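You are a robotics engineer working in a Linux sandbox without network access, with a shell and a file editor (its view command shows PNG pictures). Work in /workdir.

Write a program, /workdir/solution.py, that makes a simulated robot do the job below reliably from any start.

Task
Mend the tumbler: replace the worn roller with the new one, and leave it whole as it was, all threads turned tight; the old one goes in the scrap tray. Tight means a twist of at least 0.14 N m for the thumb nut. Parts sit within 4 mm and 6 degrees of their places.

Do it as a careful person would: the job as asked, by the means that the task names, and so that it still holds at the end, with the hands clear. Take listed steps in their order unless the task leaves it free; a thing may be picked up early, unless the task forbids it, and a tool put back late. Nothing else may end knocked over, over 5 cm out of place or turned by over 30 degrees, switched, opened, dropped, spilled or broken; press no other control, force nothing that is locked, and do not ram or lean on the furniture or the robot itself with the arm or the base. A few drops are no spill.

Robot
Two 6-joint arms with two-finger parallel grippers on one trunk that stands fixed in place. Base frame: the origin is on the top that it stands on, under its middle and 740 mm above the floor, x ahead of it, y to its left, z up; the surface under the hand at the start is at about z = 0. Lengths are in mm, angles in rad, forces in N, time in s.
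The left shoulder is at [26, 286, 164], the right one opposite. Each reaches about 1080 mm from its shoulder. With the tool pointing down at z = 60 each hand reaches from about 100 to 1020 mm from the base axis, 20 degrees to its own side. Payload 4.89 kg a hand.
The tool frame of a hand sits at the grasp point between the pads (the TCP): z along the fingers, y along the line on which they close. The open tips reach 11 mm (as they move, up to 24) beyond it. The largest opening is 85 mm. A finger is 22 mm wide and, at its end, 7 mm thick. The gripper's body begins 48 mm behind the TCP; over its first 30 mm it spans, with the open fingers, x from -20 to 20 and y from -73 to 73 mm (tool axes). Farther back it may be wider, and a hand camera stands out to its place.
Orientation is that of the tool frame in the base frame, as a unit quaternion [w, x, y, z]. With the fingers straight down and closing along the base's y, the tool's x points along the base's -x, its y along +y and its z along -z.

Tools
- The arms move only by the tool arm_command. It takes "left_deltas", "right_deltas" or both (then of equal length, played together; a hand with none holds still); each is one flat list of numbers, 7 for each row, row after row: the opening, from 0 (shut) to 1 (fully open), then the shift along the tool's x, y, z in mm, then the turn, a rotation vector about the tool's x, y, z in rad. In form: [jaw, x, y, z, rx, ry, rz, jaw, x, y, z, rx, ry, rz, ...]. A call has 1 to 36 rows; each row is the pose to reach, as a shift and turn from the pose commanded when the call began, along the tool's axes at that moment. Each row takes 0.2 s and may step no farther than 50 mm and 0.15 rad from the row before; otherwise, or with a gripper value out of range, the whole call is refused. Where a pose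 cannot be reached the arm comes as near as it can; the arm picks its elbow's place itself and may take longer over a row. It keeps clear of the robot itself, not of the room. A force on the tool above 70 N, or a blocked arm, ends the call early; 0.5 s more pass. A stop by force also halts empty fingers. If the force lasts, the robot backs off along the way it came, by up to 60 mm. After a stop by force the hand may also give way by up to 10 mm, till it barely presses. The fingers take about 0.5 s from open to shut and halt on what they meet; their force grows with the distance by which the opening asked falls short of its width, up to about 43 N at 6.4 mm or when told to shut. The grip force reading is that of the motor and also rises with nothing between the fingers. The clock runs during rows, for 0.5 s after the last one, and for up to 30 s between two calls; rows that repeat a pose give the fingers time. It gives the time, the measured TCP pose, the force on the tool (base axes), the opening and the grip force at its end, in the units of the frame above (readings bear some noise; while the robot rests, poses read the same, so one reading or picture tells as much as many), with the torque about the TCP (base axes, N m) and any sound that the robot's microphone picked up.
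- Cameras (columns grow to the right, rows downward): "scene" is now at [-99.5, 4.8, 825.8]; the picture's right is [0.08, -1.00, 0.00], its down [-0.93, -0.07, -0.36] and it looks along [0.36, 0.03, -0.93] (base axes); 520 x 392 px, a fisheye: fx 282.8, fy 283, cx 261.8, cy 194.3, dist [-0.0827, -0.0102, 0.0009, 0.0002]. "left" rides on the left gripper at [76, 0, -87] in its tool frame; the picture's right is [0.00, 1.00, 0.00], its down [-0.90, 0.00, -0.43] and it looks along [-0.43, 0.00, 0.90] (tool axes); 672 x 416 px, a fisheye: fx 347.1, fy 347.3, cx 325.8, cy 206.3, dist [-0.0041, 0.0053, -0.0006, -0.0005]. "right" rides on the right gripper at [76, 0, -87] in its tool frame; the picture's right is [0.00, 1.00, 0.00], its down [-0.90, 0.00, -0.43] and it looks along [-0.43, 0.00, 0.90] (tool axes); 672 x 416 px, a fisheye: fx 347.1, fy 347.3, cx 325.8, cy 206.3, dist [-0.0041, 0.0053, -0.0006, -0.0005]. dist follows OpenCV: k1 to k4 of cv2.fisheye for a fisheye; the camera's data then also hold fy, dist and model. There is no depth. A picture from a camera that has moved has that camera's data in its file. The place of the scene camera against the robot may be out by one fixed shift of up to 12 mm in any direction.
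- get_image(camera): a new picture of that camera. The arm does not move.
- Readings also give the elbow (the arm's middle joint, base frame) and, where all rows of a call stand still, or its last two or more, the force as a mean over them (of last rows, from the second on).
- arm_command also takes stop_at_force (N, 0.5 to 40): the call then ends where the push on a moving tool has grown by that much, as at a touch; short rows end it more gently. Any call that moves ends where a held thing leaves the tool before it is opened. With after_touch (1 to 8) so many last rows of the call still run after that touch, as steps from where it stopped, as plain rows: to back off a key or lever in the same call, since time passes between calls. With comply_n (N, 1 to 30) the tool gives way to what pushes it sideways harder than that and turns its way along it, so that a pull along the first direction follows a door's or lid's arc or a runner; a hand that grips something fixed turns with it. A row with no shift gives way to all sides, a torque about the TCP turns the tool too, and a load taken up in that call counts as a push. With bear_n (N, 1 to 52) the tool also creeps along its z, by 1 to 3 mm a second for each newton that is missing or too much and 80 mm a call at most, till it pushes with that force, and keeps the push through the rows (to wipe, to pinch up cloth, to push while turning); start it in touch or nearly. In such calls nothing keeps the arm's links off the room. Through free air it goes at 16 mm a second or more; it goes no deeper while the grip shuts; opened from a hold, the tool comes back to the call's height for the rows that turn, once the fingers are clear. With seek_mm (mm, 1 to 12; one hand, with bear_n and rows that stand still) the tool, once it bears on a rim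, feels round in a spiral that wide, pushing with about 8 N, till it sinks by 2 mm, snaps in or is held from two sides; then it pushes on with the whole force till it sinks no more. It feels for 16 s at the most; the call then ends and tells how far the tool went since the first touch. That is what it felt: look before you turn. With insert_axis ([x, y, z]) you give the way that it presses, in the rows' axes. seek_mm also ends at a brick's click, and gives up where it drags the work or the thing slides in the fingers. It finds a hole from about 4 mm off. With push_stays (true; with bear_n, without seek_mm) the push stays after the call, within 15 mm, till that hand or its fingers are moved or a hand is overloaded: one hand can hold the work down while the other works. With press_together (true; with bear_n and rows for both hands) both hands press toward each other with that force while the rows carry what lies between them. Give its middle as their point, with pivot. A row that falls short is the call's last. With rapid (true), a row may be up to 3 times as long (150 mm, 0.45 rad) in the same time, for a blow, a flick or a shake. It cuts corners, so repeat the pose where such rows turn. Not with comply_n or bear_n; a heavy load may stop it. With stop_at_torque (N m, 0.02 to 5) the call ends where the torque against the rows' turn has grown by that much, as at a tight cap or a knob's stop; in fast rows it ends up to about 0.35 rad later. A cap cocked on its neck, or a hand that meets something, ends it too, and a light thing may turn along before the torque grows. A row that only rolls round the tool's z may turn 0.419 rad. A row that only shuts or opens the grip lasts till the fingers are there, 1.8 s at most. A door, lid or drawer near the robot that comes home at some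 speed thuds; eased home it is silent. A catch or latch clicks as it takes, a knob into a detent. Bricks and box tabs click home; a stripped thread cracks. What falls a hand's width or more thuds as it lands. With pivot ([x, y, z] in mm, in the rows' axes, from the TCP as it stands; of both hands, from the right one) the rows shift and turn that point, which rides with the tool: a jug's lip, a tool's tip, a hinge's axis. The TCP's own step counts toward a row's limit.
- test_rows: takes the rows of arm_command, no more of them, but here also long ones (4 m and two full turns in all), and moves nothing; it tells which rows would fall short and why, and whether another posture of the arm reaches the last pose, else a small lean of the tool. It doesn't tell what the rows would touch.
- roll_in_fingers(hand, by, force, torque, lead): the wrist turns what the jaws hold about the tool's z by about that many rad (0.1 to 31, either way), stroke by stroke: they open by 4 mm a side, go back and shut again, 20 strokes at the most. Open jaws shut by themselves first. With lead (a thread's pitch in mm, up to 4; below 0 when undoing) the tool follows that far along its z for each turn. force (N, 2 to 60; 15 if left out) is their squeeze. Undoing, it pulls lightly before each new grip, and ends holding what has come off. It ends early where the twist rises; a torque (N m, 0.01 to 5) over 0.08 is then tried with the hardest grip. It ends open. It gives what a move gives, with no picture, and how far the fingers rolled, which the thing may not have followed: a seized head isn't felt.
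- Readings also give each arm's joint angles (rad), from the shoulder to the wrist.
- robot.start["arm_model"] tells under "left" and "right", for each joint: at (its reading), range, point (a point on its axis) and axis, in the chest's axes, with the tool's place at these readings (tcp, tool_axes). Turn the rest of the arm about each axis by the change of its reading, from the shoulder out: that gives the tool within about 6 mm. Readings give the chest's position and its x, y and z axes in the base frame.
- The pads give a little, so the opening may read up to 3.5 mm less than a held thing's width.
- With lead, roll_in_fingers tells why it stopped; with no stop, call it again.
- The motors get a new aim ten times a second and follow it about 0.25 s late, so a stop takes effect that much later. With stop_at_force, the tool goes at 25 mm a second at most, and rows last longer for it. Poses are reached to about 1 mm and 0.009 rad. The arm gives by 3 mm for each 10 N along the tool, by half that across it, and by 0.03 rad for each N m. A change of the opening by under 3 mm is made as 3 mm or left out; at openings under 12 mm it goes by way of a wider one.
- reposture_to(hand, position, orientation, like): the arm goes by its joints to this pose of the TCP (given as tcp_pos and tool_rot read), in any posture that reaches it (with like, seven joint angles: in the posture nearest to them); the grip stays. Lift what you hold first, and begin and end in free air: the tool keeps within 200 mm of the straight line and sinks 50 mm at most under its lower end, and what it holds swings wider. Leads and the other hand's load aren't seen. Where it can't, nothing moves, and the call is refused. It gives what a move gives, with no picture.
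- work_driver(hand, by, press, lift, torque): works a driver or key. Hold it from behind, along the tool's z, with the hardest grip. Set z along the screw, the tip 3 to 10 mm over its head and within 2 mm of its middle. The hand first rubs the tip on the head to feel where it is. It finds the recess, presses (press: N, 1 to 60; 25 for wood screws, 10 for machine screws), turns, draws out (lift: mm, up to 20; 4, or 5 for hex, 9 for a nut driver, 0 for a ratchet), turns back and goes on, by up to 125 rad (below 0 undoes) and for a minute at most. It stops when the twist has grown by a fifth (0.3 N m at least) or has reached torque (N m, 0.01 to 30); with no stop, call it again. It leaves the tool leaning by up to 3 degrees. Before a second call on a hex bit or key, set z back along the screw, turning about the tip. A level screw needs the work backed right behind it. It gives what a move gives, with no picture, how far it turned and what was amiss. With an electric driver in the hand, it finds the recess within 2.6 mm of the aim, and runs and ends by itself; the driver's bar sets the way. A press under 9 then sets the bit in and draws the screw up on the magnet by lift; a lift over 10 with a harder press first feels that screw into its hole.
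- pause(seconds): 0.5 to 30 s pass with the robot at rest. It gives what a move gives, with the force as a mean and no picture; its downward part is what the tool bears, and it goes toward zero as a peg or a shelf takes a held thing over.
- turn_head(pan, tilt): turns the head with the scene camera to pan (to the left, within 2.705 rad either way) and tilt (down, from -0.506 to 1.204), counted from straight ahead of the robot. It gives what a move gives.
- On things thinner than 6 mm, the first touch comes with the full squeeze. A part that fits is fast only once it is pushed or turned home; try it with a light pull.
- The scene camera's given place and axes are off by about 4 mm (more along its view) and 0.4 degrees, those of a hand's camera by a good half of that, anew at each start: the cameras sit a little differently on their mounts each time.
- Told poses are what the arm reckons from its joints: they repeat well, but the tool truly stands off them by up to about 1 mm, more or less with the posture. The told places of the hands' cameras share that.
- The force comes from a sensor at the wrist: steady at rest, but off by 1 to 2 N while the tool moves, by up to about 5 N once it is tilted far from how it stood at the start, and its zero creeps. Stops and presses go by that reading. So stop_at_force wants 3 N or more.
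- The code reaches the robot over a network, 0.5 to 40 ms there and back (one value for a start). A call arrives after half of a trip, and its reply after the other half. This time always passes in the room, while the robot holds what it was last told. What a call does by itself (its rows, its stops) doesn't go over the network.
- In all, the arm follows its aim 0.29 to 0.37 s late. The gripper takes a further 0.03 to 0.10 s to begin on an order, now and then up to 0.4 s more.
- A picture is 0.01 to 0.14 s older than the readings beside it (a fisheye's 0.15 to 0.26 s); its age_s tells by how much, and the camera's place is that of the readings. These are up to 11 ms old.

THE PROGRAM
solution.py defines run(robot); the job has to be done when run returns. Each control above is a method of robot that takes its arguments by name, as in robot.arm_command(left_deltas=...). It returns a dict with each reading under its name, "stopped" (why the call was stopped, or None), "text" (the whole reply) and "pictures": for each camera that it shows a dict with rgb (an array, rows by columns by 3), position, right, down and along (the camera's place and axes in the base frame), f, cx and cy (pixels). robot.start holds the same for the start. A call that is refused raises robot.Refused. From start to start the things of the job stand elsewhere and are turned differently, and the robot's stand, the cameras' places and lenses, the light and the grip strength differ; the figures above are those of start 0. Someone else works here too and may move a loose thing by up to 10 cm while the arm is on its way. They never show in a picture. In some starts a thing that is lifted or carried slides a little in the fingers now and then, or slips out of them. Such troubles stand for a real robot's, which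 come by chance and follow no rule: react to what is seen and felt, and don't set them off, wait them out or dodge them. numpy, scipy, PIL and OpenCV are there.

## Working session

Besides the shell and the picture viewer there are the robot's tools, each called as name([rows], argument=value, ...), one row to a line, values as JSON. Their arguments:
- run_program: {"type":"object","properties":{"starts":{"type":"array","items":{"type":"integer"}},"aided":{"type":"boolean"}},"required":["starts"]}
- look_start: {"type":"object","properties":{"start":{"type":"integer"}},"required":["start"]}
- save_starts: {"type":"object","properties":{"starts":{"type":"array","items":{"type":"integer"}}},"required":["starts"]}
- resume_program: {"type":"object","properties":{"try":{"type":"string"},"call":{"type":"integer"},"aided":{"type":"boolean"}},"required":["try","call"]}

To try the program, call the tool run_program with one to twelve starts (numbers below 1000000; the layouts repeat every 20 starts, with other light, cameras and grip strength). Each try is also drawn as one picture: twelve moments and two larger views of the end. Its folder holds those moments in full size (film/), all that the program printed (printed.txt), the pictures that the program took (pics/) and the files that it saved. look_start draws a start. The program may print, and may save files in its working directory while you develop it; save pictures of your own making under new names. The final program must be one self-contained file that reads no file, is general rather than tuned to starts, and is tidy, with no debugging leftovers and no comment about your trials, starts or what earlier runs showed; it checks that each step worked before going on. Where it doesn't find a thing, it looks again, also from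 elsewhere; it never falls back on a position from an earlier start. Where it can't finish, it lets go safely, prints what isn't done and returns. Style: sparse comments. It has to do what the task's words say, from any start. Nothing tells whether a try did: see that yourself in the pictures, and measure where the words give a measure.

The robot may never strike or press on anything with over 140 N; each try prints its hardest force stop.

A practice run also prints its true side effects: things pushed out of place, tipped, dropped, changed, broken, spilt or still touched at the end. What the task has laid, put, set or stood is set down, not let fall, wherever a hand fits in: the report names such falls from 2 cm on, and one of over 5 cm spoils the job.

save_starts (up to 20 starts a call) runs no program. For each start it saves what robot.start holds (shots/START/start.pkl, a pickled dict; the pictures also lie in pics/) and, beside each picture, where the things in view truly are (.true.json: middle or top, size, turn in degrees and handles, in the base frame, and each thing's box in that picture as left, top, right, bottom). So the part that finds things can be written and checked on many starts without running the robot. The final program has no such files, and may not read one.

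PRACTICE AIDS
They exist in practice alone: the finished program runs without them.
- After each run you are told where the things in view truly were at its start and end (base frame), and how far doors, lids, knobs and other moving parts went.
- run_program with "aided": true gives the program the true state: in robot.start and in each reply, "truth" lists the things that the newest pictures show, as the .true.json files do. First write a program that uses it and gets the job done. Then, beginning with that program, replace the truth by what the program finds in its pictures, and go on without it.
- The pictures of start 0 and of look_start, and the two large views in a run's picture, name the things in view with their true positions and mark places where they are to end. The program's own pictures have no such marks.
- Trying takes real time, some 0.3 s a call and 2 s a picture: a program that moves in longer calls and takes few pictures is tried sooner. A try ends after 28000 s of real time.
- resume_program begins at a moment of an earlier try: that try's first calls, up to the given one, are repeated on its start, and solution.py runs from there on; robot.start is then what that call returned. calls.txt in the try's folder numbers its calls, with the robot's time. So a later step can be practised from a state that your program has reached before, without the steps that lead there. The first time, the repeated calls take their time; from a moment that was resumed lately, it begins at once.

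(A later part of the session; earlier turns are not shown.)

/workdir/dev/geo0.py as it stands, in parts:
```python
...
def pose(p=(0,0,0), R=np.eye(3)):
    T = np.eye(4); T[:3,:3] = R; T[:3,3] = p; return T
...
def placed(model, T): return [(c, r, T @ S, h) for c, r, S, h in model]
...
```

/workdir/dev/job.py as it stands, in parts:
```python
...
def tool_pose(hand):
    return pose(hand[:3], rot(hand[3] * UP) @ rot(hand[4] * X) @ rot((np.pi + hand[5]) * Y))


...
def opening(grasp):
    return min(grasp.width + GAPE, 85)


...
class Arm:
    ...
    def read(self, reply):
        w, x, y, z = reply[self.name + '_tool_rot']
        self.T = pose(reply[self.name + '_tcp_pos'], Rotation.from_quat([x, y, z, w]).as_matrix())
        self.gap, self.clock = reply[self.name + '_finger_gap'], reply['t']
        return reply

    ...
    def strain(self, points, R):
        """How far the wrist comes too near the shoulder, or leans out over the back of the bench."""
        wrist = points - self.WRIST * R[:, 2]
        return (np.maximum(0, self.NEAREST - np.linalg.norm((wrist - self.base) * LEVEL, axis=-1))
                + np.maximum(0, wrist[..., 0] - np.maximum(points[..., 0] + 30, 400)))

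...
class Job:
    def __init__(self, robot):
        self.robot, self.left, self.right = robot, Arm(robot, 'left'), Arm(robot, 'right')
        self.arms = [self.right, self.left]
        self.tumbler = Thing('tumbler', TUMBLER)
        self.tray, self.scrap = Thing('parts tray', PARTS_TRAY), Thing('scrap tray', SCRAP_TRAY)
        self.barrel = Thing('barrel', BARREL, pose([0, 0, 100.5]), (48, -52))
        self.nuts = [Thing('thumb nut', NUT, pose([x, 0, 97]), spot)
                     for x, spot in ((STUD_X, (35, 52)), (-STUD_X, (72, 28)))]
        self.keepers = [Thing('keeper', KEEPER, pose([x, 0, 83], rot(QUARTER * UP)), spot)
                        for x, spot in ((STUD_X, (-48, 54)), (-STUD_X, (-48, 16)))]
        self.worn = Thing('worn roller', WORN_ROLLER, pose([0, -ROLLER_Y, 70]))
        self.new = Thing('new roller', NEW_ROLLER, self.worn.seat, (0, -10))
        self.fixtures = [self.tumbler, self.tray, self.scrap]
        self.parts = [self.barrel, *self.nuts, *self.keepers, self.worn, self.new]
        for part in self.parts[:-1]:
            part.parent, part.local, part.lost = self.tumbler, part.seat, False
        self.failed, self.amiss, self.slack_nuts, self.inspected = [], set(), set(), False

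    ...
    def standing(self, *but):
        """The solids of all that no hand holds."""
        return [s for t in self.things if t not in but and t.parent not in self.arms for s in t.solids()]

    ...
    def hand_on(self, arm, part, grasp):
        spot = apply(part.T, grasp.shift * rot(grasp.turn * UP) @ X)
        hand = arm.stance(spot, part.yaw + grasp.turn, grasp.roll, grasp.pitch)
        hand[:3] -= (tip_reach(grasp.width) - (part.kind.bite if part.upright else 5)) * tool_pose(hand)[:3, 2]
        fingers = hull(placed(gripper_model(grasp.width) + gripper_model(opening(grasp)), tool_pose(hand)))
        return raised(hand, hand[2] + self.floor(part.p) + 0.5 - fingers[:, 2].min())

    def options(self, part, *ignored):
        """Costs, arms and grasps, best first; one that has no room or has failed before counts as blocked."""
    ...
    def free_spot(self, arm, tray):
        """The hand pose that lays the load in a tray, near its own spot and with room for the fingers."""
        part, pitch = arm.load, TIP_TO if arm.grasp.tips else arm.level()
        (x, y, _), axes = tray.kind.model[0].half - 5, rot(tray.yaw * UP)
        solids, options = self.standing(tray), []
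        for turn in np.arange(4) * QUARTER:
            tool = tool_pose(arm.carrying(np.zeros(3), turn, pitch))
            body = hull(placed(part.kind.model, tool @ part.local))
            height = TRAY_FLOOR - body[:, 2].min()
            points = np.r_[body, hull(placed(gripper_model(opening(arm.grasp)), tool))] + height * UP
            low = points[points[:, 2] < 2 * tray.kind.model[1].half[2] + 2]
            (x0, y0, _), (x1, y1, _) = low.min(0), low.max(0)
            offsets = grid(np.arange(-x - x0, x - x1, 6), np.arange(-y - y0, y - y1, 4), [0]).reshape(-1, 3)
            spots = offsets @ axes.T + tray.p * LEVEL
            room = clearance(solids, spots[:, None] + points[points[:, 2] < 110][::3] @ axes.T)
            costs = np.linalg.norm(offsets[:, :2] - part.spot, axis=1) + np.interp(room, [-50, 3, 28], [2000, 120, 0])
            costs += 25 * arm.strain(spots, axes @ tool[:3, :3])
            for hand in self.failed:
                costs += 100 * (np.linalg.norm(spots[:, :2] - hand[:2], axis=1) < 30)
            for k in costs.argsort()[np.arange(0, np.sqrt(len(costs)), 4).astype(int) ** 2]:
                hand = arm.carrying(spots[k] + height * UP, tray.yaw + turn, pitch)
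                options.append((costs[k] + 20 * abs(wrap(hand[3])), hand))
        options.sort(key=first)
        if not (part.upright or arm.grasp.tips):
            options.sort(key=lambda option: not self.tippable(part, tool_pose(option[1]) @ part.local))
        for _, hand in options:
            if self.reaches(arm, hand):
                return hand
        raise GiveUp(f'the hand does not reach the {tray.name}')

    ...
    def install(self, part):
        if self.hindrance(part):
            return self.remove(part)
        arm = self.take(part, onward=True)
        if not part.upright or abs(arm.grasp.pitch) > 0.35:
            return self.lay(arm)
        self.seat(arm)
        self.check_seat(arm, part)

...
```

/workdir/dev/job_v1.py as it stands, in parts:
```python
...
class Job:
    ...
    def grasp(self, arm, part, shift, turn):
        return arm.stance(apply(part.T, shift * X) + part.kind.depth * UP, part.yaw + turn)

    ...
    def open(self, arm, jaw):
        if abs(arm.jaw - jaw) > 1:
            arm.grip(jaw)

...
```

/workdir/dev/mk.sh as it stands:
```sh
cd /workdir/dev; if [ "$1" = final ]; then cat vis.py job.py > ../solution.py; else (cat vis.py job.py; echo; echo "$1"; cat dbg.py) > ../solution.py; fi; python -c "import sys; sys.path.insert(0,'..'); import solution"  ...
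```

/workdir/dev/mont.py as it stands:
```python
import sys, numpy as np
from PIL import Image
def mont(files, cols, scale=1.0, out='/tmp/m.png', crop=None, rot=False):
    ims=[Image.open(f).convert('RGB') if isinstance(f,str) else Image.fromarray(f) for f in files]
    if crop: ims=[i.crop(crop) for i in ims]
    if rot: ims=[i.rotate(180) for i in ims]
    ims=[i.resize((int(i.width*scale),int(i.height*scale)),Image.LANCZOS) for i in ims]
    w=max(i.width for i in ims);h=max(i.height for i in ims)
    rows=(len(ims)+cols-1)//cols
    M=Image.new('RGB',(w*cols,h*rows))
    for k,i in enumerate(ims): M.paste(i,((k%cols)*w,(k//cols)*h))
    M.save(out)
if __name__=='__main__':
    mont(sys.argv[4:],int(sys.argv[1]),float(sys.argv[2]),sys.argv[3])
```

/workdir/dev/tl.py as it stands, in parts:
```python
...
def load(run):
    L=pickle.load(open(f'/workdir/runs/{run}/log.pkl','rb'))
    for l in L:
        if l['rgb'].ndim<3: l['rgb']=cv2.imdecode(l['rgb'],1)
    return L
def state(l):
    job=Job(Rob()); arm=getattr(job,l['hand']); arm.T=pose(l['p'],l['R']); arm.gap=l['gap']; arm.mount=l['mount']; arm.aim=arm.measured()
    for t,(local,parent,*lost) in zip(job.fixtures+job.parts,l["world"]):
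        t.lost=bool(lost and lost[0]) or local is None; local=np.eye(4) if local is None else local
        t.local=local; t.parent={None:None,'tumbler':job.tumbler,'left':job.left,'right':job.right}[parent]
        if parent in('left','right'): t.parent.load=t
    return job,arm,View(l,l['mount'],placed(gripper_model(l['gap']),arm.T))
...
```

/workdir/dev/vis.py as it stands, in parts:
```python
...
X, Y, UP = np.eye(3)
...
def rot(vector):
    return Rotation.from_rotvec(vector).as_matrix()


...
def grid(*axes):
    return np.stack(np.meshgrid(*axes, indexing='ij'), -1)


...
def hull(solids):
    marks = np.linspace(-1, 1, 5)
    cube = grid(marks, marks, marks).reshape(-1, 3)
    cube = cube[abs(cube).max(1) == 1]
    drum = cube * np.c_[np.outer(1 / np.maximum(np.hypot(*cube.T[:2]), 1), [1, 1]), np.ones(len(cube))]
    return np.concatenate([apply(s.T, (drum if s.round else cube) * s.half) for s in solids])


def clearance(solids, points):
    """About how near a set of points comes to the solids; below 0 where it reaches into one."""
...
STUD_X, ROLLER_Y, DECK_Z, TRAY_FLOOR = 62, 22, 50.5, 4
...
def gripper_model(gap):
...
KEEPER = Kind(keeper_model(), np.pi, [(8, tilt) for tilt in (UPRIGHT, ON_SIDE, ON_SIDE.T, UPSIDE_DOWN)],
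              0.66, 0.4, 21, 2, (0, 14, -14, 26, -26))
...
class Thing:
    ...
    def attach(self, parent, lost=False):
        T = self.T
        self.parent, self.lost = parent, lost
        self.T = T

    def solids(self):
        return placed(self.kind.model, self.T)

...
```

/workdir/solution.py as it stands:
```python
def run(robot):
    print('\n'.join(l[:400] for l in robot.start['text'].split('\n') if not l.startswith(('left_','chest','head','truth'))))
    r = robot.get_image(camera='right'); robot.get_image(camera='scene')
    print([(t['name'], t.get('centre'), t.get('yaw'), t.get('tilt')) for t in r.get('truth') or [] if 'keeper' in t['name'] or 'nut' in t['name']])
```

```bash
cd /workdir/dev; python - <<'E'
s=open('job.py').read()
s=s.replace("((STUD_X, (35, 52)), (-STUD_X, (72, 28)))","((STUD_X, (82, 58)), (-STUD_X, (82, 12)))")
s=s.replace("np.interp(room, [-50, 3, 28], [2000, 120, 0])","np.interp(room, [-9, 3, 28], [3000, 120, 0])")
open('job.py','w').write(s)
E
cat > t16.py <<'E'
from tl import *
Job.reaches=lambda *a:True
L=load('019_start39')
rng=np.random.default_rng(0)
for tx,ty in [(251,-295),(250,-296),(252,-294),(251,-245),(301,-295),(301,-245),(351,-295),(351,-245)]:
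    job,arm,v=state(L[11]); job.tumbler.local=pose([300,0,0]); job.new.lost=True
    job.tray.local=pose([tx,ty,0],rot(rng.normal()*0.01*UP)); res=[]
    for p in [job.barrel]+job.nuts+job.keepers:
        c,arm,g=job.options(p)[0]; arm.aim=job.hand_on(arm,p,g); arm.T=tool_pose(arm.aim); arm.grasp=g; p.attach(arm); arm.load=p
        h=job.free_spot(arm,job.tray); arm.T=tool_pose(h); p.attach(None); arm.load=None
        pts=np.r_[hull(p.solids()),hull(placed(gripper_model(opening(g)),arm.T))]
        res.append('%s %.0f,%.0f y%.1f room %.1f d%.0f'%(p.name[:3],*(p.p-job.tray.p)[:2],h[3],clearance(job.standing(p,job.tray),pts),np.linalg.norm(h[:2]-arm.base[:2])))
    print(tx,ty,' | '.join(res))
E
python t16.py
```

```text
251 -295 bar 49,-48 y0.0 room 213.8 d252 | thu 79,53 y0.0 room 20.9 d323 | thu 37,52 y0.0 room 20.9 d289 | kee 7,30 y0.0 room 5.1 d252 | kee -47,54 y0.0 room 5.9 d230
250 -296 bar 49,-44 y-0.0 room 210.9 d252 | thu 68,60 y1.6 room 40.8 d316 | thu 67,20 y1.6 room 17.5 d295 | kee -11,54 y-0.0 room 25.4 d253 | kee 7,18 y3.1 room -0.4 d243
252 -294 bar 49,-52 y0.0 room 216.5 d253 | thu 79,53 y0.0 room 24.1 d324 | thu 31,53 y0.0 room 24.1 d285 | kee 25,18 y0.0 room 1.7 d261 | kee -23,54 y0.0 room 4.0 d247
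251 -245 bar 49,-52 y0.0 room 167.8 d270 | thu 79,53 y0.0 room 24.1 d353 | thu 31,52 y0.0 room 24.1 d318 | kee -47,54 y0.0 room 31.3 d271 | kee -29,18 y0.0 room 4.0 d252
301 -295 bar 49,-52 y-0.0 room 218.1 d299 | thu 79,52 y-0.0 room 24.1 d366 | thu 31,52 y-0.0 room 24.1 d325 | kee -47,54 y-0.0 room 31.3 d265 | kee -23,6 y-0.0 room 10.9 d255
301 -245 bar 49,-52 y0.0 room 167.7 d315 | thu 79,53 y0.0 room 24.1 d393 | thu 31,53 y0.0 room 24.1 d354 | kee -47,54 y0.0 room 31.3 d300 | kee -53,-6 y0.0 room 23.2 d253
351 -295 bar 50,-51 y0.0 room 217.0 d349 | thu 78,53 y0.0 room 24.1 d410 | thu 30,53 y0.0 room 24.1 d367 | kee -48,54 y0.0 room 31.3 d302 | kee -59,-11 y0.0 room 27.2 d259
351 -245 bar 49,-51 y0.0 room 167.2 d362 | thu 78,53 y0.0 room 24.1 d434 | thu 31,53 y0.0 room 24.1 d394 | kee -47,54 y0.0 room 31.3 d334 | kee -59,-10 y0.0 room 27.2 d285
```

```bash
cd /workdir; python - <<'E'
import json,glob
for s in range(20):
    d={}
    for f in glob.glob(f'shots/{s}/**/*.true.json',recursive=True):
        j=json.load(open(f))
        for t in (j if isinstance(j,list) else j.get('things',[])):
            if t['name'] in('steel parts tray','scrap tray','purple amethyst sprig','rock tumbler base','new roller') and 'centre' in t: d[t['name'][:6]]=[int(v) for v in t['centre'][:2]]
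    print(s,dict(sorted(d.items())))
E
```

```text
0 {'new ro': [219, 15], 'purple': [488, -490], 'rock t': [397, -76], 'scrap ': [401, 165]}
1 {'new ro': [162, 110], 'purple': [488, -490], 'rock t': [338, -60], 'scrap ': [401, 165], 'steel ': [351, -295]}
2 {'new ro': [198, 231], 'rock t': [190, 2], 'scrap ': [351, 215]}
3 {'new ro': [78, 143], 'purple': [488, -490], 'rock t': [278, -74], 'scrap ': [401, 165], 'steel ': [351, -295]}
4 {'new ro': [176, 83], 'purple': [488, -490], 'rock t': [359, -83], 'scrap ': [401, 165]}
5 {'new ro': [379, -80], 'purple': [488, -490], 'rock t': [264, -80], 'scrap ': [401, 165]}
6 {'new ro': [205, 118], 'purple': [488, -490], 'rock t': [415, -70], 'scrap ': [401, 165], 'steel ': [351, -295]}
7 {'new ro': [267, 244], 'rock t': [238, -20], 'scrap ': [401, 165], 'steel ': [351, -295]}
8 {'new ro': [226, 224], 'purple': [488, -490], 'rock t': [417, -61], 'scrap ': [401, 165], 'steel ': [351, -295]}
9 {'new ro': [221, 187], 'purple': [488, -490], 'rock t': [217, -13], 'scrap ': [416, 99], 'steel ': [351, -295]}
10 {'new ro': [164, 118], 'purple': [438, -490], 'rock t': [297, -63], 'scrap ': [351, 165], 'steel ': [301, -295]}
11 {'new ro': [161, 156], 'purple': [438, -490], 'rock t': [197, -89], 'scrap ': [351, 165], 'steel ': [301, -295]}
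12 {'new ro': [220, 191], 'purple': [438, -490], 'rock t': [140, -16], 'scrap ': [368, -14], 'steel ': [301, -295]}
13 {'new ro': [387, -52], 'purple': [488, -490], 'rock t': [187, -21], 'scrap ': [401, 165], 'steel ': [351, -295]}
14 {'new ro': [156, 85], 'purple': [488, -490], 'rock t': [399, -74], 'scrap ': [375, 184], 'steel ': [351, -295]}
15 {'new ro': [166, 135], 'purple': [488, -490], 'rock t': [233, -74], 'scrap ': [401, 165], 'steel ': [351, -295]}
16 {'new ro': [188, 163], 'purple': [488, -490], 'rock t': [279, -58], 'steel ': [351, -295]}
17 {'new ro': [144, 219], 'purple': [488, -440], 'rock t': [366, -13], 'scrap ': [401, 215], 'steel ': [351, -245]}
18 {'new ro': [211, 156], 'purple': [488, -490], 'rock t': [389, -57], 'scrap ': [401, 165], 'steel ': [351, -295]}
19 {'new ro': [116, 141], 'purple': [388, -490], 'rock t': [225, -81], 'steel ': [251, -295]}
```

```bash
cd /workdir/dev; python - <<'E'
s=open('job.py').read()
s=s.replace("np.interp(room, [-9, 3, 28], [3000, 120, 0])","np.interp(room, [-9, 3, 8, 28], [3000, 40, 15, 0])")
s=s.replace("grid(np.arange(-x - x0, x - x1, 6), np.arange(-y - y0, y - y1, 4), [0])","grid(np.linspace(-x - x0, x - x1, 25), np.linspace(-y - y0, y - y1, 37), [0])")
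s=s.replace("((STUD_X, (-48, 54)), (-STUD_X, (-48, 16)))","((STUD_X, (-20, 58)), (-STUD_X, (-20, 10)))")
s=s.replace("pose([0, 0, 100.5]), (48, -52))","pose([0, 0, 100.5]), (52, -52))")
s=s.replace("""            costs = np.linalg.norm(offsets[:, :2] - part.spot, axis=1) + np.interp(room, [-9, 3, 8, 28], [3000, 40, 15, 0])
            costs += 25 * arm.strain(spots, axes @ tool[:3, :3])
""","""            costs = np.linalg.norm(offsets[:, :2] - part.spot, axis=1) + 25 * arm.strain(spots, axes @ tool[:3, :3])
            costs += np.interp(room, [-9, 3, 8, 28], [3000, 40, 15, 0])
""")
open('job.py','w').write(s)
E
time python t16.py
```

```text
251 -295 bar 53,-53 y0.0 room 219.2 d254 | thu 83,56 y0.0 room 27.8 d328 | thu 71,11 y-1.6 room 18.2 d295 | kee -15,58 y0.0 room 34.5 d254 | kee 15,23 y0.0 room 4.0 d253
250 -296 bar 53,-53 y-0.0 room 220.3 d253 | thu 83,55 y-0.0 room 27.8 d327 | thu 71,11 y1.6 room 18.2 d294 | kee -15,58 y-0.0 room 34.5 d253 | kee 20,16 y-0.0 room 4.4 d252
252 -294 bar 53,-53 y0.0 room 217.8 d256 | thu 83,56 y0.0 room 27.8 d330 | thu 70,12 y-1.6 room 18.2 d296 | kee -15,58 y0.0 room 34.5 d255 | kee 15,19 y0.0 room 4.0 d253
251 -245 bar 53,-53 y0.0 room 169.2 d273 | thu 83,56 y0.0 room 27.8 d358 | thu 71,11 y-1.6 room 18.2 d321 | kee -20,58 y0.0 room 35.0 d289 | kee -20,13 y0.0 room 8.2 d254
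301 -295 bar 53,-54 y-0.0 room 219.4 d302 | thu 83,55 y-0.0 room 27.8 d371 | thu 71,11 y1.6 room 18.2 d340 | kee -19,58 y-0.0 room 35.0 d287 | kee -20,10 y-0.0 room 11.5 d259
301 -245 bar 53,-53 y0.0 room 169.0 d318 | thu 83,56 y0.0 room 27.8 d398 | thu 71,12 y-1.6 room 18.2 d363 | kee -20,58 y0.0 room 35.0 d321 | kee -20,10 y0.0 room 11.5 d288
351 -295 bar 54,-53 y0.0 room 218.3 d352 | thu 82,57 y0.0 room 27.8 d415 | thu 70,12 y-1.6 room 18.2 d387 | kee -20,58 y0.0 room 35.0 d326 | kee -20,9 y0.0 room 11.5 d303
351 -245 bar 54,-53 y0.0 room 168.6 d366 | thu 82,56 y0.0 room 27.8 d439 | thu 70,12 y-1.6 room 18.2 d407 | kee -20,58 y0.0 room 35.0 d357 | kee -20,9 y0.0 room 11.5 d328
real	2m8.570s
user	2m7.443s
sys	0m1.208s
```

```bash
cd /workdir/dev; sed -i 's/((STUD_X, (82, 58)), (-STUD_X, (82, 12)))/((STUD_X, (78, 53)), (-STUD_X, (75, 12)))/; s/((STUD_X, (-20, 58)), (-STUD_X, (-20, 10)))/((STUD_X, (-35, 56)), (-STUD_X, (-35, 6)))/; s/(52, -52))/(50, -51))/' job.py; grep -n "STUD_X, (" job.py; (python t16.py > /tmp/t16.txt 2>&1 &)
```

```text
184:                     for x, spot in ((STUD_X, (78, 53)), (-STUD_X, (75, 12)))]
186:                        for x, spot in ((STUD_X, (-35, 56)), (-STUD_X, (-35, 6)))]
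```

resume_program(try="018_start39", call=302, aided=true)

```text
start 39: the program ran to its end; ended at 887 s after 2 calls; force stops 0; side effects: tumbler roller is still touched; tumbler keeper1 is still touched; picture: runs/021_start39/film.png
truly, at the start (base frame, mm): rock tumbler base middle [225.0, -81.0, 51.0], turned -131.0 degrees; black idle roller middle [245.0, -92.0, 70.0], turned -131.0 degrees; new roller middle [116.0, 141.0, 12.0], turned -109.0 degrees; bearing keeper middle [269.0, -30.0, 83.0], turned -131.0 degrees; bearing keeper middle [188.0, -125.0, 83.0], turned -131.0 degrees; tumbler barrel middle [229.0, -77.0, 101.0], turned -131.0 degrees; thumb nut middle [269.0, -30.0, 97.0], turned -131.0 degrees; worn roller middle [209.0, -67.0, 70.0], turned -131.0 degrees; scrap tray top [301.0, 165.0, 4.0], turned -90.0 degrees; leaflet middle [509.0, 24.0, 133.0], turned -88.0 degrees; scrap tray middle [301.0, 165.0, 14.0], turned -90.0 degrees; leaflet middle [530.0, -600.0, 133.0], turned -90.0 degrees; purple amethyst sprig middle [388.0, -490.0, 36.0], turned -90.0 degrees; red garnet sprig middle [388.0, -550.0, 36.0], turned -90.0 degrees; orange carnelian sprig middle [327.0, -490.0, 36.0], turned -90.0 degrees
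truly, at the end (base frame, mm): rock tumbler base middle [225.0, -82.0, 51.0], turned -131.0 degrees; black idle roller middle [245.0, -93.0, 70.0], turned -131.0 degrees; new roller middle [208.0, -68.0, 70.0], turned -131.0 degrees; bearing keeper middle [269.0, -31.0, 83.0], turned -131.0 degrees; bearing keeper middle [187.0, -125.0, 85.0], turned -130.0 degrees; tumbler barrel middle [301.0, -346.0, 32.0], turned -180.0 degrees; thumb nut middle [320.0, -283.0, 10.0], turned 150.0 degrees; thumb nut middle [251.0, -242.0, 10.0], turned -120.0 degrees; worn roller middle [302.0, 171.0, 16.0], turned 90.0 degrees; scrap tray top [301.0, 165.0, 4.0], turned -90.0 degrees; steel parts tray middle [252.0, -295.0, 7.0], turned -90.0 degrees; roller cradle middle [181.0, 155.0, 13.0], turned -90.0 degrees; scrap tray middle [301.0, 165.0, 14.0], turned -90.0 degrees; leaflet middle [509.0, 24.0, 133.0], turned -88.0 degrees; green aventurine sprig middle [205.0, -490.0, 36.0], turned -90.0 degrees; orange carnelian sprig middle [266.0, -490.0, 36.0], turned -90.0 degrees
t: 886.5
right_tcp_pos: [176.5, -115.7, 108.9]
right_tool_rot: [-0.001, 0.346, 0.938, 0.001]
right_ft_force: [-3.5, -1.8, 9.0]
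right_mean force: [-3.22, -1.21, 7.19]
right_ft_torque: [-0.12, -0.12, 0.02]
right_finger_gap: 16.1
right_grasp_force: 48.0
right_joint angles: [0.778, -0.309, 0.0, 2.47, 2.161, 1.567, 1.485]
right_elbow: [-37.1, -506.0, 568.9]
right joints allow a turn about the tool's z of: [1.571, -4.538]
[('bearing keeper', [269.0, -31.0, 83.0], -131.0, 0), ('bearing keeper', [187.0, -125.0, 85.0], -130.0, 0), ('thumb nut', [320.0, -283.0, 10.0], 150.0, 0), ('thumb nut', [251.0, -242.0, 10.0], -120.0, 0)]
```

```bash
cd /workdir/dev; cat /tmp/t16.txt; python - <<'E'
s=open('job.py').read()
s=s.replace("if not part.upright or abs(arm.grasp.pitch) > 0.35:","if not part.upright or abs(arm.grasp.pitch) > 0.35 or (part.kind is KEEPER and arm.grasp.shift):")
open('job.py','w').write(s)
E
sh mk.sh "DROP_RATE=0.8; SEED='b'; TIME_LIMIT=2400; PLAN=lambda r: {'install keeper': 2, 'install thumb nut': 2, r.choice(['remove keeper','remove thumb nut','install barrel','install new roller','remove worn roller']): 1}"
```

```text
251 -295 bar 53,-50 y0.0 room 215.8 d255 | thu 76,56 y0.0 room 25.0 d322 | thu 71,15 y-1.6 room 18.6 d297 | kee -15,58 y0.0 room 33.0 d254 | kee 15,23 y0.0 room 4.0 d253
250 -296 bar 53,-50 y-0.0 room 217.0 d254 | thu 76,55 y-0.0 room 25.0 d321 | thu 71,15 y1.6 room 18.6 d295 | kee -15,58 y-0.0 room 33.0 d253 | kee 20,19 y-0.0 room 4.0 d254
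252 -294 bar 49,-50 y0.0 room 214.5 d253 | thu 76,56 y0.0 room 25.0 d324 | thu 70,16 y-1.6 room 18.6 d298 | kee -15,55 y0.0 room 30.4 d253 | kee 15,19 y0.0 room 4.0 d253
251 -245 bar 49,-50 y0.0 room 165.9 d270 | thu 76,56 y0.0 room 25.0 d353 | thu 71,15 y-1.6 room 18.6 d323 | kee -34,55 y0.0 room 30.4 d278 | kee -20,10 y0.0 room 7.2 d252
301 -295 bar 48,-50 y-0.0 room 216.1 d299 | thu 76,55 y-0.0 room 25.0 d365 | thu 71,15 y1.6 room 18.6 d342 | kee -34,55 y-0.0 room 30.4 d274 | kee -24,7 y-0.0 room 11.5 d253
301 -245 bar 49,-50 y0.0 room 165.7 d316 | thu 76,56 y0.0 room 25.0 d392 | thu 70,15 y-1.6 room 18.6 d365 | kee -35,55 y0.0 room 30.4 d309 | kee -34,3 y0.0 room 14.7 d273
351 -295 bar 49,-49 y0.0 room 215.0 d349 | thu 75,57 y0.0 room 25.0 d409 | thu 70,16 y-1.6 room 18.6 d388 | kee -35,54 y0.0 room 30.4 d312 | kee -34,3 y0.0 room 14.7 d287
351 -245 bar 49,-49 y0.0 room 165.3 d363 | thu 76,56 y0.0 room 25.0 d433 | thu 70,16 y-1.6 room 18.6 d409 | kee -35,54 y0.0 room 30.4 d344 | kee -34,3 y0.0 room 14.7 d312
1249 ../solution.py
```

run_program(starts=[0,1,7,10,12,14,17,19], aided=true)

```text
start 0: the program ran to its end; ended at 998 s after 291 calls; force stops 0; side effects: none; picture: runs/022_start0/film.png
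truly, at the start (base frame, mm): rock tumbler base middle [397.0, -76.0, 51.0], turned -136.0 degrees; black idle roller middle [416.0, -89.0, 70.0], turned -136.0 degrees; new roller middle [219.0, 15.0, 12.0], turned -86.0 degrees; bearing keeper middle [445.0, -29.0, 83.0], turned -135.0 degrees; bearing keeper middle [357.0, -116.0, 83.0], turned -136.0 degrees; tumbler barrel middle [401.0, -73.0, 101.0], turned -136.0 degrees; thumb nut middle [445.0, -29.0, 97.0], turned -136.0 degrees; thumb nut middle [357.0, -116.0, 97.0], turned -136.0 degrees; worn roller middle [382.0, -60.0, 70.0], turned -136.0 degrees; scrap tray top [401.0, 165.0, 4.0], turned -90.0 degrees; leaflet middle [620.0, -50.0, 133.0], turned -90.0 degrees; purple amethyst sprig middle [488.0, -490.0, 36.0], turned -90.0 degrees; orange carnelian sprig middle [427.0, -490.0, 36.0], turned -90.0 degrees; scrap tray middle [401.0, 165.0, 14.0], turned -90.0 degrees; red garnet sprig middle [488.0, -550.0, 36.0], turned -90.0 degrees; orange carnelian sprig middle [366.0, -490.0, 36.0], turned -90.0 degrees
truly, at the end (base frame, mm): rock tumbler base middle [397.0, -77.0, 51.0], turned -136.0 degrees; black idle roller middle [416.0, -89.0, 70.0], turned -136.0 degrees; new roller middle [219.0, 15.0, 12.0], turned -86.0 degrees; bearing keeper middle [317.0, -287.0, 12.0], turned -90.0 degrees; bearing keeper middle [321.0, -239.0, 12.0], turned -90.0 degrees; tumbler barrel middle [393.0, -344.0, 32.0], turned 180.0 degrees; thumb nut middle [428.0, -279.0, 10.0], turned -61.0 degrees; thumb nut middle [434.0, -239.0, 10.0], turned -150.0 degrees; worn roller middle [431.0, 213.0, 39.0], turned 180.0 degrees; scrap tray top [403.0, 165.0, 4.0], turned -90.0 degrees; orange carnelian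 sprig middle [427.0, -490.0, 36.0], turned -90.0 degrees; orange carnelian sprig middle [366.0, -490.0, 36.0], turned -90.0 degrees; purple amethyst sprig middle [488.0, -490.0, 36.0], turned -90.0 degrees; green aventurine sprig middle [305.0, -490.0, 36.0], turned -90.0 degrees; green aventurine sprig middle [427.0, -550.0, 36.0], turned -90.0 degrees; yellow citrine sprig middle [366.0, -550.0, 36.0], turned -90.0 degrees
remove worn roller: it does not come to rest in the tray; remove worn roller: it does not come to rest in the tray; remove worn roller: it does not come to rest in the tray; remove worn roller: it does not come to rest in the tray; remove worn roller: it does not come to rest in the tray; Stopped: too many tries have failed. Not done: remove worn roller, ins

start 1: the program ran to its end; ended at 1174 s after 398 calls; force stops 0; side effects: none; picture: runs/022_start1/film.png
truly, at the start (base frame, mm): rock tumbler base middle [338.0, -60.0, 51.0], turned -88.0 degrees; black idle roller middle [360.0, -54.0, 70.0], turned -88.0 degrees; new roller middle [162.0, 110.0, 17.0], turned 139.0 degrees; bearing keeper middle [336.0, 8.0, 83.0], turned -88.0 degrees; bearing keeper middle [340.0, -117.0, 83.0], turned -88.0 degrees; tumbler barrel middle [338.0, -55.0, 101.0], turned -88.0 degrees; thumb nut middle [336.0, 7.0, 97.0], turned -88.0 degrees; thumb nut middle [340.0, -117.0, 97.0], turned -88.0 degrees; worn roller middle [316.0, -60.0, 70.0], turned -88.0 degrees; scrap tray top [401.0, 165.0, 4.0], turned -90.0 degrees; leaflet middle [616.0, -9.0, 133.0], turned -91.0 degrees; scrap tray middle [401.0, 165.0, 14.0], turned -90.0 degrees; purple amethyst sprig middle [488.0, -490.0, 36.0], turned -90.0 degrees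; steel parts tray middle [351.0, -295.0, 7.0], turned -90.0 degrees; orange carnelian sprig middle [427.0, -490.0, 36.0], turned -90.0 degrees; red garnet sprig middle [488.0, -550.0, 36.0], turned -90.0 degrees
truly, at the end (base frame, mm): rock tumbler base middle [337.0, -60.0, 51.0], turned -89.0 degrees; black idle roller middle [359.0, -55.0, 70.0], turned -89.0 degrees; new roller middle [315.0, -60.0, 70.0], turned -89.0 degrees; bearing keeper middle [346.0, -296.0, 12.0], turned 136.0 degrees; bearing keeper middle [314.0, -241.0, 12.0], turned -90.0 degrees; tumbler barrel middle [402.0, -343.0, 32.0], turned 0.0 degrees; thumb nut middle [424.0, -279.0, 10.0], turned -180.0 degrees; thumb nut middle [424.0, -242.0, 10.0], turned 0.0 degrees; worn roller middle [399.0, 164.0, 16.0], turned -90.0 degrees; scrap tray top [405.0, 164.0, 4.0], turned -90.0 degrees; orange carnelian sprig middle [427.0, -490.0, 36.0], turned -90.0 degrees; orange carnelian sprig middle [366.0, -490.0, 36.0], turned -90.0 degrees; purple amethyst sprig middle [488.0, -490.0, 36.0], turned -90.0 degrees; green aventurine sprig middle [305.0, -490.0, 36.0], turned -90.0 degrees; green aventurine sprig middle [427.0, -550.0, 36.0], turned -90.0 degrees; yellow citrine sprig middle [366.0, -550.0, 36.0], turned -90.0 degrees
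install new roller: injected drop; install keeper: injected drop; install keeper: it is not between the fingers; install keeper: it is not between the fingers; install keeper: it is not between the fingers; Stopped: too many tries have failed. Not done: locate keeper, install

start 7: the program ran to its end; ended at 1018 s after 336 calls; force stops 0; side effects: none; picture: runs/022_start7/film.png
truly, at the start (base frame, mm): rock tumbler base middle [238.0, -20.0, 51.0], turned -53.0 degrees; black idle roller middle [253.0, -3.0, 70.0], turned -53.0 degrees; new roller middle [267.0, 244.0, 12.0], turned 90.0 degrees; bearing keeper middle [198.0, 34.0, 83.0], turned -53.0 degrees; bearing keeper middle [272.0, -66.0, 83.0], turned -53.0 degrees; tumbler barrel middle [235.0, -16.0, 101.0], turned -53.0 degrees; thumb nut middle [198.0, 34.0, 97.0], turned -53.0 degrees; thumb nut middle [272.0, -66.0, 97.0], turned -53.0 degrees; worn roller middle [220.0, -33.0, 70.0], turned -53.0 degrees; scrap tray top [401.0, 165.0, 4.0], turned -90.0 degrees; leaflet middle [615.0, -107.0, 133.0], turned -88.0 degrees; scrap tray middle [401.0, 165.0, 14.0], turned -90.0 degrees; roller cradle middle [309.0, 197.0, 13.0], turned -88.0 degrees; steel parts tray middle [351.0, -295.0, 7.0], turned -90.0 degrees
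truly, at the end (base frame, mm): rock tumbler base middle [237.0, -21.0, 51.0], turned -53.0 degrees; black idle roller middle [251.0, -4.0, 70.0], turned -53.0 degrees; new roller middle [218.0, -33.0, 70.0], turned -53.0 degrees; bearing keeper middle [240.0, -177.0, 8.0], turned 119.0 degrees; bearing keeper middle [318.0, -239.0, 12.0], turned -90.0 degrees; tumbler barrel middle [401.0, -343.0, 32.0], turned 0.0 degrees; thumb nut middle [423.0, -279.0, 10.0], turned -150.0 degrees; thumb nut middle [423.0, -242.0, 10.0], turned 30.0 degrees; worn roller middle [401.0, 167.0, 16.0], turned 90.0 degrees; scrap tray top [407.0, 165.0, 4.0], turned -90.0 degrees; orange carnelian sprig middle [427.0, -490.0, 36.0], turned -90.0 degrees; orange carnelian sprig middle [366.0, -490.0, 36.0], turned -90.0 degrees; purple amethyst sprig middle [488.0, -490.0, 36.0], turned -90.0 degrees; green aventurine sprig middle [305.0, -490.0, 36.0], turned -90.0 degrees; green aventurine sprig middle [427.0, -550.0, 36.0], turned -90.0 degrees; yellow citrine sprig middle [366.0, -550.0, 36.0], turned -90.0 degrees
remove worn roller: it does not come to rest in the tray; install new roller: the fingers met something; install new roller: injected drop; install new roller: the fingers met something; install keeper: injected drop; Stopped: too many tries have failed. Not done: locate keeper, install

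start 10: the program ran to its end; ended at 1221 s after 405 calls; force stops 0; side effects: none; picture: runs/022_start10/film.png
truly, at the start (base frame, mm): rock tumbler base middle [297.0, -63.0, 51.0], turned -124.0 degrees; black idle roller middle [318.0, -71.0, 70.0], turned -124.0 degrees; new roller middle [164.0, 118.0, 12.0], turned -88.0 degrees; bearing keeper middle [334.0, -7.0, 83.0], turned -124.0 degrees; bearing keeper middle [265.0, -110.0, 83.0], turned -124.0 degrees; tumbler barrel middle [299.0, -59.0, 101.0], turned -124.0 degrees; thumb nut middle [334.0, -7.0, 97.0], turned -124.0 degrees; thumb nut middle [265.0, -110.0, 97.0], turned -124.0 degrees; worn roller middle [279.0, -50.0, 70.0], turned -124.0 degrees; scrap tray top [351.0, 165.0, 4.0], turned -90.0 degrees; leaflet middle [536.0, 3.0, 133.0], turned -89.0 degrees; steel parts tray middle [301.0, -295.0, 7.0], turned -90.0 degrees; purple amethyst sprig middle [438.0, -490.0, 36.0], turned -90.0 degrees; scrap tray middle [351.0, 165.0, 14.0], turned -90.0 degrees; orange carnelian sprig middle [377.0, -490.0, 36.0], turned -90.0 degrees; orange carnelian sprig middle [316.0, -490.0, 36.0], turned -90.0 degrees
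truly, at the end (base frame, mm): rock tumbler base middle [296.0, -63.0, 51.0], turned -124.0 degrees; black idle roller middle [317.0, -71.0, 70.0], turned -124.0 degrees; new roller middle [277.0, -50.0, 70.0], turned -124.0 degrees; bearing keeper middle [249.0, -261.0, 12.0], turned 142.0 degrees; bearing keeper middle [296.0, -285.0, 12.0], turned -88.0 degrees; tumbler barrel middle [351.0, -344.0, 32.0], turned 179.0 degrees; thumb nut middle [372.0, -280.0, 10.0], turned 150.0 degrees; thumb nut middle [373.0, -242.0, 10.0], turned 149.0 degrees; worn roller middle [351.0, 168.0, 16.0], turned 91.0 degrees; scrap tray top [351.0, 165.0, 4.0], turned -90.0 degrees; purple amethyst sprig middle [438.0, -490.0, 36.0], turned -90.0 degrees; orange carnelian sprig middle [377.0, -490.0, 36.0], turned -90.0 degrees; orange carnelian sprig middle [316.0, -490.0, 36.0], turned -90.0 degrees; red garnet sprig middle [438.0, -550.0, 36.0], turned -90.0 degrees; green aventurine sprig middle [377.0, -550.0, 36.0], turned -90.0 degrees; yellow citrine sprig middle [316.0, -550.0, 36.0], turned -90.0 degrees
remove worn roller: it does not come to rest in the tray; install keeper: injected drop; install keeper: it is not between the fingers; install keeper: it is not between the fingers; install keeper: it does not come to rest in the tray; Stopped: too many tries have failed. Not done: remove keeper, install

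start 12: the program ran to its end; ended at 1557 s after 584 calls; force stops 0; side effects: none; picture: runs/022_start12/film.png
truly, at the start (base frame, mm): rock tumbler base middle [140.0, -16.0, 51.0], turned -78.0 degrees; black idle roller middle [160.0, -7.0, 70.0], turned -78.0 degrees; new roller middle [220.0, 191.0, 16.0], turned -22.0 degrees; bearing keeper middle [126.0, 49.0, 83.0], turned -78.0 degrees; bearing keeper middle [152.0, -72.0, 83.0], turned -78.0 degrees; tumbler barrel middle [139.0, -11.0, 101.0], turned -78.0 degrees; thumb nut middle [152.0, -72.0, 97.0], turned -78.0 degrees; worn roller middle [118.0, -21.0, 70.0], turned -78.0 degrees; scrap tray top [368.0, -14.0, 4.0], turned 82.0 degrees; leaflet middle [542.0, -21.0, 133.0], turned -91.0 degrees; scrap tray middle [368.0, -14.0, 14.0], turned 82.0 degrees; steel parts tray middle [301.0, -295.0, 7.0], turned -90.0 degrees; purple amethyst sprig middle [438.0, -490.0, 36.0], turned -90.0 degrees; orange carnelian sprig middle [377.0, -490.0, 36.0], turned -90.0 degrees
truly, at the end (base frame, mm): rock tumbler base middle [139.0, -17.0, 51.0], turned -79.0 degrees; black idle roller middle [160.0, -8.0, 70.0], turned -78.0 degrees; new roller middle [118.0, -21.0, 70.0], turned -78.0 degrees; bearing keeper middle [126.0, 49.0, 83.0], turned 102.0 degrees; bearing keeper middle [150.0, -73.0, 83.0], turned -78.0 degrees; tumbler barrel middle [351.0, -344.0, 32.0], turned 0.0 degrees; thumb nut middle [112.0, 103.0, 11.0], turned 11.0 degrees; thumb nut middle [373.0, -241.0, 10.0], turned 179.0 degrees; worn roller middle [367.0, -11.0, 16.0], turned 81.0 degrees; scrap tray top [368.0, -15.0, 4.0], turned 82.0 degrees; purple amethyst sprig middle [438.0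, -490.0, 36.0], turned -90.0 degrees; orange carnelian sprig middle [377.0, -490.0, 36.0], turned -90.0 degrees; orange carnelian sprig middle [316.0, -490.0, 36.0], turned -90.0 degrees; red garnet sprig middle [438.0, -550.0, 36.0], turned -90.0 degrees; green aventurine sprig middle [377.0, -550.0, 36.0], turned -90.0 degrees; yellow citrine sprig middle [316.0, -550.0, 36.0], turned -90.0 degrees
install thumb nut: injected drop; install thumb nut: injected drop; install thumb nut: it is not between the fingers; install thumb nut: it is not between the fingers; install thumb nut: it is not between the fingers; Stopped: too many tries have failed. Not done: locate thumb nut, insta

start 14: the program ran to its end; ended at 1158 s after 375 calls; force stops 0; side effects: none; picture: runs/022_start14/film.png
truly, at the start (base frame, mm): rock tumbler base middle [399.0, -74.0, 51.0], turned -95.0 degrees; black idle roller middle [422.0, -72.0, 70.0], turned -95.0 degrees; new roller middle [156.0, 85.0, 12.0], turned 86.0 degrees; bearing keeper middle [405.0, -7.0, 83.0], turned -95.0 degrees; bearing keeper middle [394.0, -131.0, 83.0], turned -95.0 degrees; tumbler barrel middle [400.0, -69.0, 101.0], turned -95.0 degrees; thumb nut middle [405.0, -8.0, 97.0], turned -95.0 degrees; thumb nut middle [394.0, -131.0, 97.0], turned -95.0 degrees; worn roller middle [378.0, -72.0, 70.0], turned -95.0 degrees; scrap tray top [375.0, 184.0, 4.0], turned 94.0 degrees; leaflet middle [601.0, -51.0, 133.0], turned -91.0 degrees; steel parts tray middle [351.0, -295.0, 7.0], turned -90.0 degrees; purple amethyst sprig middle [488.0, -490.0, 36.0], turned -90.0 degrees; scrap tray middle [375.0, 184.0, 14.0], turned 94.0 degrees; orange carnelian sprig middle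 [427.0, -490.0, 36.0], turned -90.0 degrees; orange carnelian sprig middle [366.0, -490.0, 36.0], turned -90.0 degrees
truly, at the end (base frame, mm): rock tumbler base middle [398.0, -75.0, 51.0], turned -95.0 degrees; black idle roller middle [421.0, -72.0, 70.0], turned -95.0 degrees; new roller middle [376.0, -72.0, 70.0], turned -95.0 degrees; bearing keeper middle [327.0, -229.0, 12.0], turned -98.0 degrees; bearing keeper middle [336.0, -300.0, 12.0], turned -36.0 degrees; tumbler barrel middle [401.0, -345.0, 32.0], turned -180.0 degrees; thumb nut middle [423.0, -283.0, 10.0], turned 179.0 degrees; thumb nut middle [429.0, -242.0, 10.0], turned -91.0 degrees; worn roller middle [375.0, 189.0, 16.0], turned 94.0 degrees; scrap tray top [377.0, 183.0, 4.0], turned 94.0 degrees; orange carnelian sprig middle [427.0, -490.0, 36.0], turned -90.0 degrees; orange carnelian sprig middle [366.0, -490.0, 36.0], turned -90.0 degrees; purple amethyst sprig middle [488.0, -490.0, 36.0], turned -90.0 degrees; green aventurine sprig middle [305.0, -490.0, 36.0], turned -90.0 degrees; green aventurine sprig middle [427.0, -550.0, 36.0], turned -90.0 degrees; yellow citrine sprig middle [366.0, -550.0, 36.0], turned -90.0 degrees
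install keeper: injected drop; install keeper: it is not between the fingers; install keeper: it does not come to rest in the tray; install keeper: it is not between the fingers; install keeper: it is not between the fingers; Stopped: too many tries have failed. Not done: locate keeper, install

start 17: the program ran to its end; ended at 1081 s after 343 calls; force stops 0; side effects: none; picture: runs/022_start17/film.png
truly, at the start (base frame, mm): rock tumbler base middle [366.0, -13.0, 51.0], turned -52.0 degrees; black idle roller middle [381.0, 5.0, 70.0], turned -52.0 degrees; new roller middle [144.0, 219.0, 16.0], turned 27.0 degrees; bearing keeper middle [325.0, 41.0, 83.0], turned -52.0 degrees; bearing keeper middle [401.0, -58.0, 83.0], turned -52.0 degrees; tumbler barrel middle [363.0, -9.0, 101.0], turned -52.0 degrees; thumb nut middle [325.0, 41.0, 97.0], turned -52.0 degrees; thumb nut middle [401.0, -58.0, 97.0], turned -52.0 degrees; worn roller middle [349.0, -26.0, 70.0], turned -52.0 degrees; scrap tray top [401.0, 215.0, 4.0], turned -90.0 degrees; leaflet middle [581.0, 16.0, 133.0], turned -90.0 degrees; scrap tray middle [401.0, 215.0, 14.0], turned -90.0 degrees; steel parts tray middle [351.0, -245.0, 7.0], turned -90.0 degrees; purple amethyst sprig middle [488.0, -440.0, 36.0], turned -90.0 degrees; orange carnelian sprig middle [427.0, -440.0, 36.0], turned -90.0 degrees; orange carnelian sprig middle [366.0, -440.0, 36.0], turned -90.0 degrees
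truly, at the end (base frame, mm): rock tumbler base middle [365.0, -14.0, 51.0], turned -53.0 degrees; black idle roller middle [379.0, 4.0, 70.0], turned -53.0 degrees; new roller middle [347.0, -27.0, 70.0], turned -53.0 degrees; bearing keeper middle [230.0, 39.0, 8.0], turned -62.0 degrees; bearing keeper middle [325.0, -189.0, 12.0], turned -90.0 degrees; tumbler barrel middle [405.0, -295.0, 32.0], turned -1.0 degrees; thumb nut middle [428.0, -230.0, 10.0], turned -150.0 degrees; thumb nut middle [433.0, -192.0, 10.0], turned -61.0 degrees; worn roller middle [400.0, 217.0, 16.0], turned 90.0 degrees; scrap tray top [403.0, 215.0, 4.0], turned -90.0 degrees; orange carnelian sprig middle [427.0, -440.0, 36.0], turned -90.0 degrees; orange carnelian sprig middle [366.0, -440.0, 36.0], turned -90.0 degrees; purple amethyst sprig middle [488.0, -440.0, 36.0], turned -90.0 degrees; green aventurine sprig middle [427.0, -500.0, 36.0], turned -90.0 degrees; yellow citrine sprig middle [366.0, -500.0, 36.0], turned -90.0 degrees; red garnet sprig middle [488.0, -500.0, 36.0], turned -90.0 degrees
remove worn roller: it does not come to rest in the tray; remove worn roller: it does not come to rest in the tray; remove worn roller: it does not come to rest in the tray; install keeper: injected drop; install keeper: injected drop; Stopped: too many tries have failed. Not done: locate keeper, install

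start 19: the program ran to its end; ended at 965 s after 287 calls; force stops 0; side effects: none; picture: runs/022_start19/film.png
truly, at the start (base frame, mm): rock tumbler base middle [225.0, -81.0, 51.0], turned -131.0 degrees; black idle roller middle [245.0, -92.0, 70.0], turned -131.0 degrees; new roller middle [116.0, 141.0, 12.0], turned -109.0 degrees; bearing keeper middle [269.0, -30.0, 83.0], turned -131.0 degrees; bearing keeper middle [188.0, -125.0, 83.0], turned -131.0 degrees; tumbler barrel middle [229.0, -78.0, 101.0], turned -131.0 degrees; thumb nut middle [269.0, -30.0, 97.0], turned -131.0 degrees; thumb nut middle [188.0, -125.0, 97.0], turned -131.0 degrees; worn roller middle [209.0, -67.0, 70.0], turned -131.0 degrees; scrap tray top [301.0, 165.0, 4.0], turned -90.0 degrees; leaflet middle [509.0, 24.0, 133.0], turned -88.0 degrees; purple amethyst sprig middle [388.0, -490.0, 36.0], turned -90.0 degrees; orange carnelian sprig middle [327.0, -490.0, 36.0], turned -90.0 degrees; steel parts tray middle [251.0, -295.0, 7.0], turned -90.0 degrees; red garnet sprig middle [388.0, -550.0, 36.0], turned -90.0 degrees; leaflet middle [530.0, -600.0, 133.0], turned -90.0 degrees
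truly, at the end (base frame, mm): rock tumbler base middle [225.0, -82.0, 51.0], turned -131.0 degrees; black idle roller middle [244.0, -92.0, 70.0], turned -131.0 degrees; new roller middle [116.0, 141.0, 12.0], turned -109.0 degrees; bearing keeper middle [268.0, -275.0, 12.0], turned -90.0 degrees; bearing keeper middle [233.0, -237.0, 12.0], turned -90.0 degrees; tumbler barrel middle [306.0, -344.0, 32.0], turned 180.0 degrees; thumb nut middle [322.0, -279.0, 10.0], turned 150.0 degrees; thumb nut middle [324.0, -242.0, 10.0], turned 150.0 degrees; worn roller middle [300.0, 109.0, 38.0], turned -180.0 degrees; scrap tray top [304.0, 163.0, 4.0], turned -90.0 degrees; purple amethyst sprig middle [388.0, -490.0, 36.0], turned -90.0 degrees; orange carnelian sprig middle [327.0, -490.0, 36.0], turned -90.0 degrees; red garnet sprig middle [388.0, -550.0, 36.0], turned -90.0 degrees; green aventurine sprig middle [327.0, -550.0, 36.0], turned -90.0 degrees; orange carnelian sprig middle [266.0, -490.0, 36.0], turned -90.0 degrees; leaflet middle [530.0, -600.0, 133.0], turned -90.0 degrees
remove worn roller: it does not come to rest in the tray; remove worn roller: it does not come to rest in the tray; remove worn roller: it does not come to rest in the tray; remove worn roller: it does not come to rest in the tray; remove worn roller: it does not come to rest in the tray; Stopped: too many tries have failed. Not done: remove worn roller, ins
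```

```bash
cd /workdir/runs; for s in 1 7; do echo ==== $s; grep -n -A42 "INJECTED drop keeper" 022_start$s/out.txt | cut -c1-200 | head -48; done
```

```text
==== 1
161:INJECTED drop keeper [ 274.8 -205.4  149.9    0.     0.    -0. ]
162-   990 r [ 259.4 -142.2  149.5] f [-0.3 -0.3  0.2] gap 27.7 |  ['heard: thud']
163-install keeper: injected drop
164-990 == locate keeper
165-  990 #54 sight keeper True q [0.59, 0.52, '..', 28, 0.64] [ 203.3 -239.9    8. ] err [ 1.3 -0.9  0. ] -0 tilt 180/180
166-  1002 #55 sight keeper True q [0.81, 0.43, '..', 16, 0.82] [ 203.4 -239.8    9.3] err [ 1.4 -0.8  1.3] 1 tilt 169/180
167-1002 == install keeper
168-  1012 #56 sight keeper True q [0.87] [ 203.6 -239.6    6.8] err [ 1.6 -0.6 -1.2] 0 tilt 170/180
169-  #57 around keeper right [0.54] yaw 0.00 [ 0.   0.  -0.1  0.1 17.8  0. ] err [ 0.7 -0.2  0.9] 0 tilt 169/180
170-  took [-0.2  0.  19.8] gap 16.4
171-  1035 #58 sight parts tray True q [0.58] [ 353.8 -294.8   -1.3] err [ 0.8  0.2 -1.3] 0 tilt 0/0
172-   1044 r [ 321.5 -288.    33.9] f [-0.5 -0.1  0.9] gap 16.4 | row 9 (right): the force on the tool changed 
173-  release at [ 319.7 -288.    14.2]
174-  1048 #59 sight keeper True q [0.91, 0.89] [ 320.  -288.5   12. ] err [ 1.  -0.5 -0. ] 0 tilt 180/180
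175-1048 == install keeper
176-  1051 #60 sight keeper True q [0.6, 0.58, '..', 17, 0.67] [ 319.8 -289.3   12. ] err [ 0.8 -1.3  0. ] 0 tilt 180/180
177-  #61 around keeper right [0.45, 0.35] yaw -1.56 [ 0.  -1.6  0.  -0.5 72.3  1. ] err [ 0.8 -1.6  0.1] -0 tilt 180/180
178-  took [-0.5  0.  14. ] gap 72.2
179-  1076 #62 sight parts tray True q [0.56] [ 353.2 -294.7   -0.5] err [ 0.2  0.3 -0.5] 0 tilt 0/0
180-   1088 r [ 346.4 -288.9   23.8] f [1.1 0.1 0.2] gap 72.2 | row 12 (right): the force on the tool change 
181-  release at [ 346.5 -298.6   13.7]
182-  1093 #63 sight keeper True q [0.43, 0.43, '..', 40, 0.5] [ 346.6 -296.    12. ] err [0.6 0.  0. ] -46 tilt 90/90
183-  1104 #64 sight keeper True q [0.54, 0.54, '..', 38, 0.87] [ 347.  -295.6   12. ] err [1.  0.4 0. ] -46 tilt 90/90
184-1104 == install keeper
185-  1114 #65 sight keeper True q [0.85] [ 346.2 -298.4   11.4] err [ 0.2 -2.4 -0.6] -46 tilt 72/90
186-install keeper: it is not between the fingers
187-1122 == locate keeper
188-  1127 #67 sight keeper True q [0.26, 0.44, '..', 14, 0.83] [ 346.4 -298.7   10.6] err [ 0.4 -2.7 -1.4] -45 tilt 73/90
189-1127 == install keeper
190-  1136 #68 sight keeper True q [0.85] [ 346.4 -298.1   10.8] err [ 0.4 -2.1 -1.2] -46 tilt 73/90
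191-install keeper: it is not between the fingers
192-1144 == locate keeper
193-  1149 #70 sight keeper True q [0.27, 0.44, '..', 13, 0.84] [ 346.6 -298.4   10.8] err [ 0.6 -2.4 -1.2] -45 tilt 73/90
194-1149 == install keeper
195-  1158 #71 sight keeper True q [0.86] [ 346.4 -298.3   10.9] err [ 0.4 -2.3 -1.1] -46 tilt 73/90
196-install keeper: it is not between the fingers
197-1165 == locate keeper
198-1165 == locate keeper
199-Stopped: too many tries have failed. Not done: locate keeper, install keeper, install keeper, install thumb nut, tighten thumb nut, install thumb nut, tighten thumb nut, install barrel, inspect wo
==== 7
174:INJECTED drop keeper [ 227.1 -156.   149.4    0.2    0.    -0. ]
175-   1011 r [ 189.5 -102.7  151. ] f [ 1.4 -0.6  0. ] gap 28.8 |  ['heard: thud']
176-install keeper: injected drop
177-1011 == locate keeper
178-1011 == locate keeper
179-Stopped: too many tries have failed. Not done: locate keeper, install keeper, install keeper, install thumb nut, tighten thumb nut, install thumb nut, tighten thumb nut, install barrel, inspect wo
```

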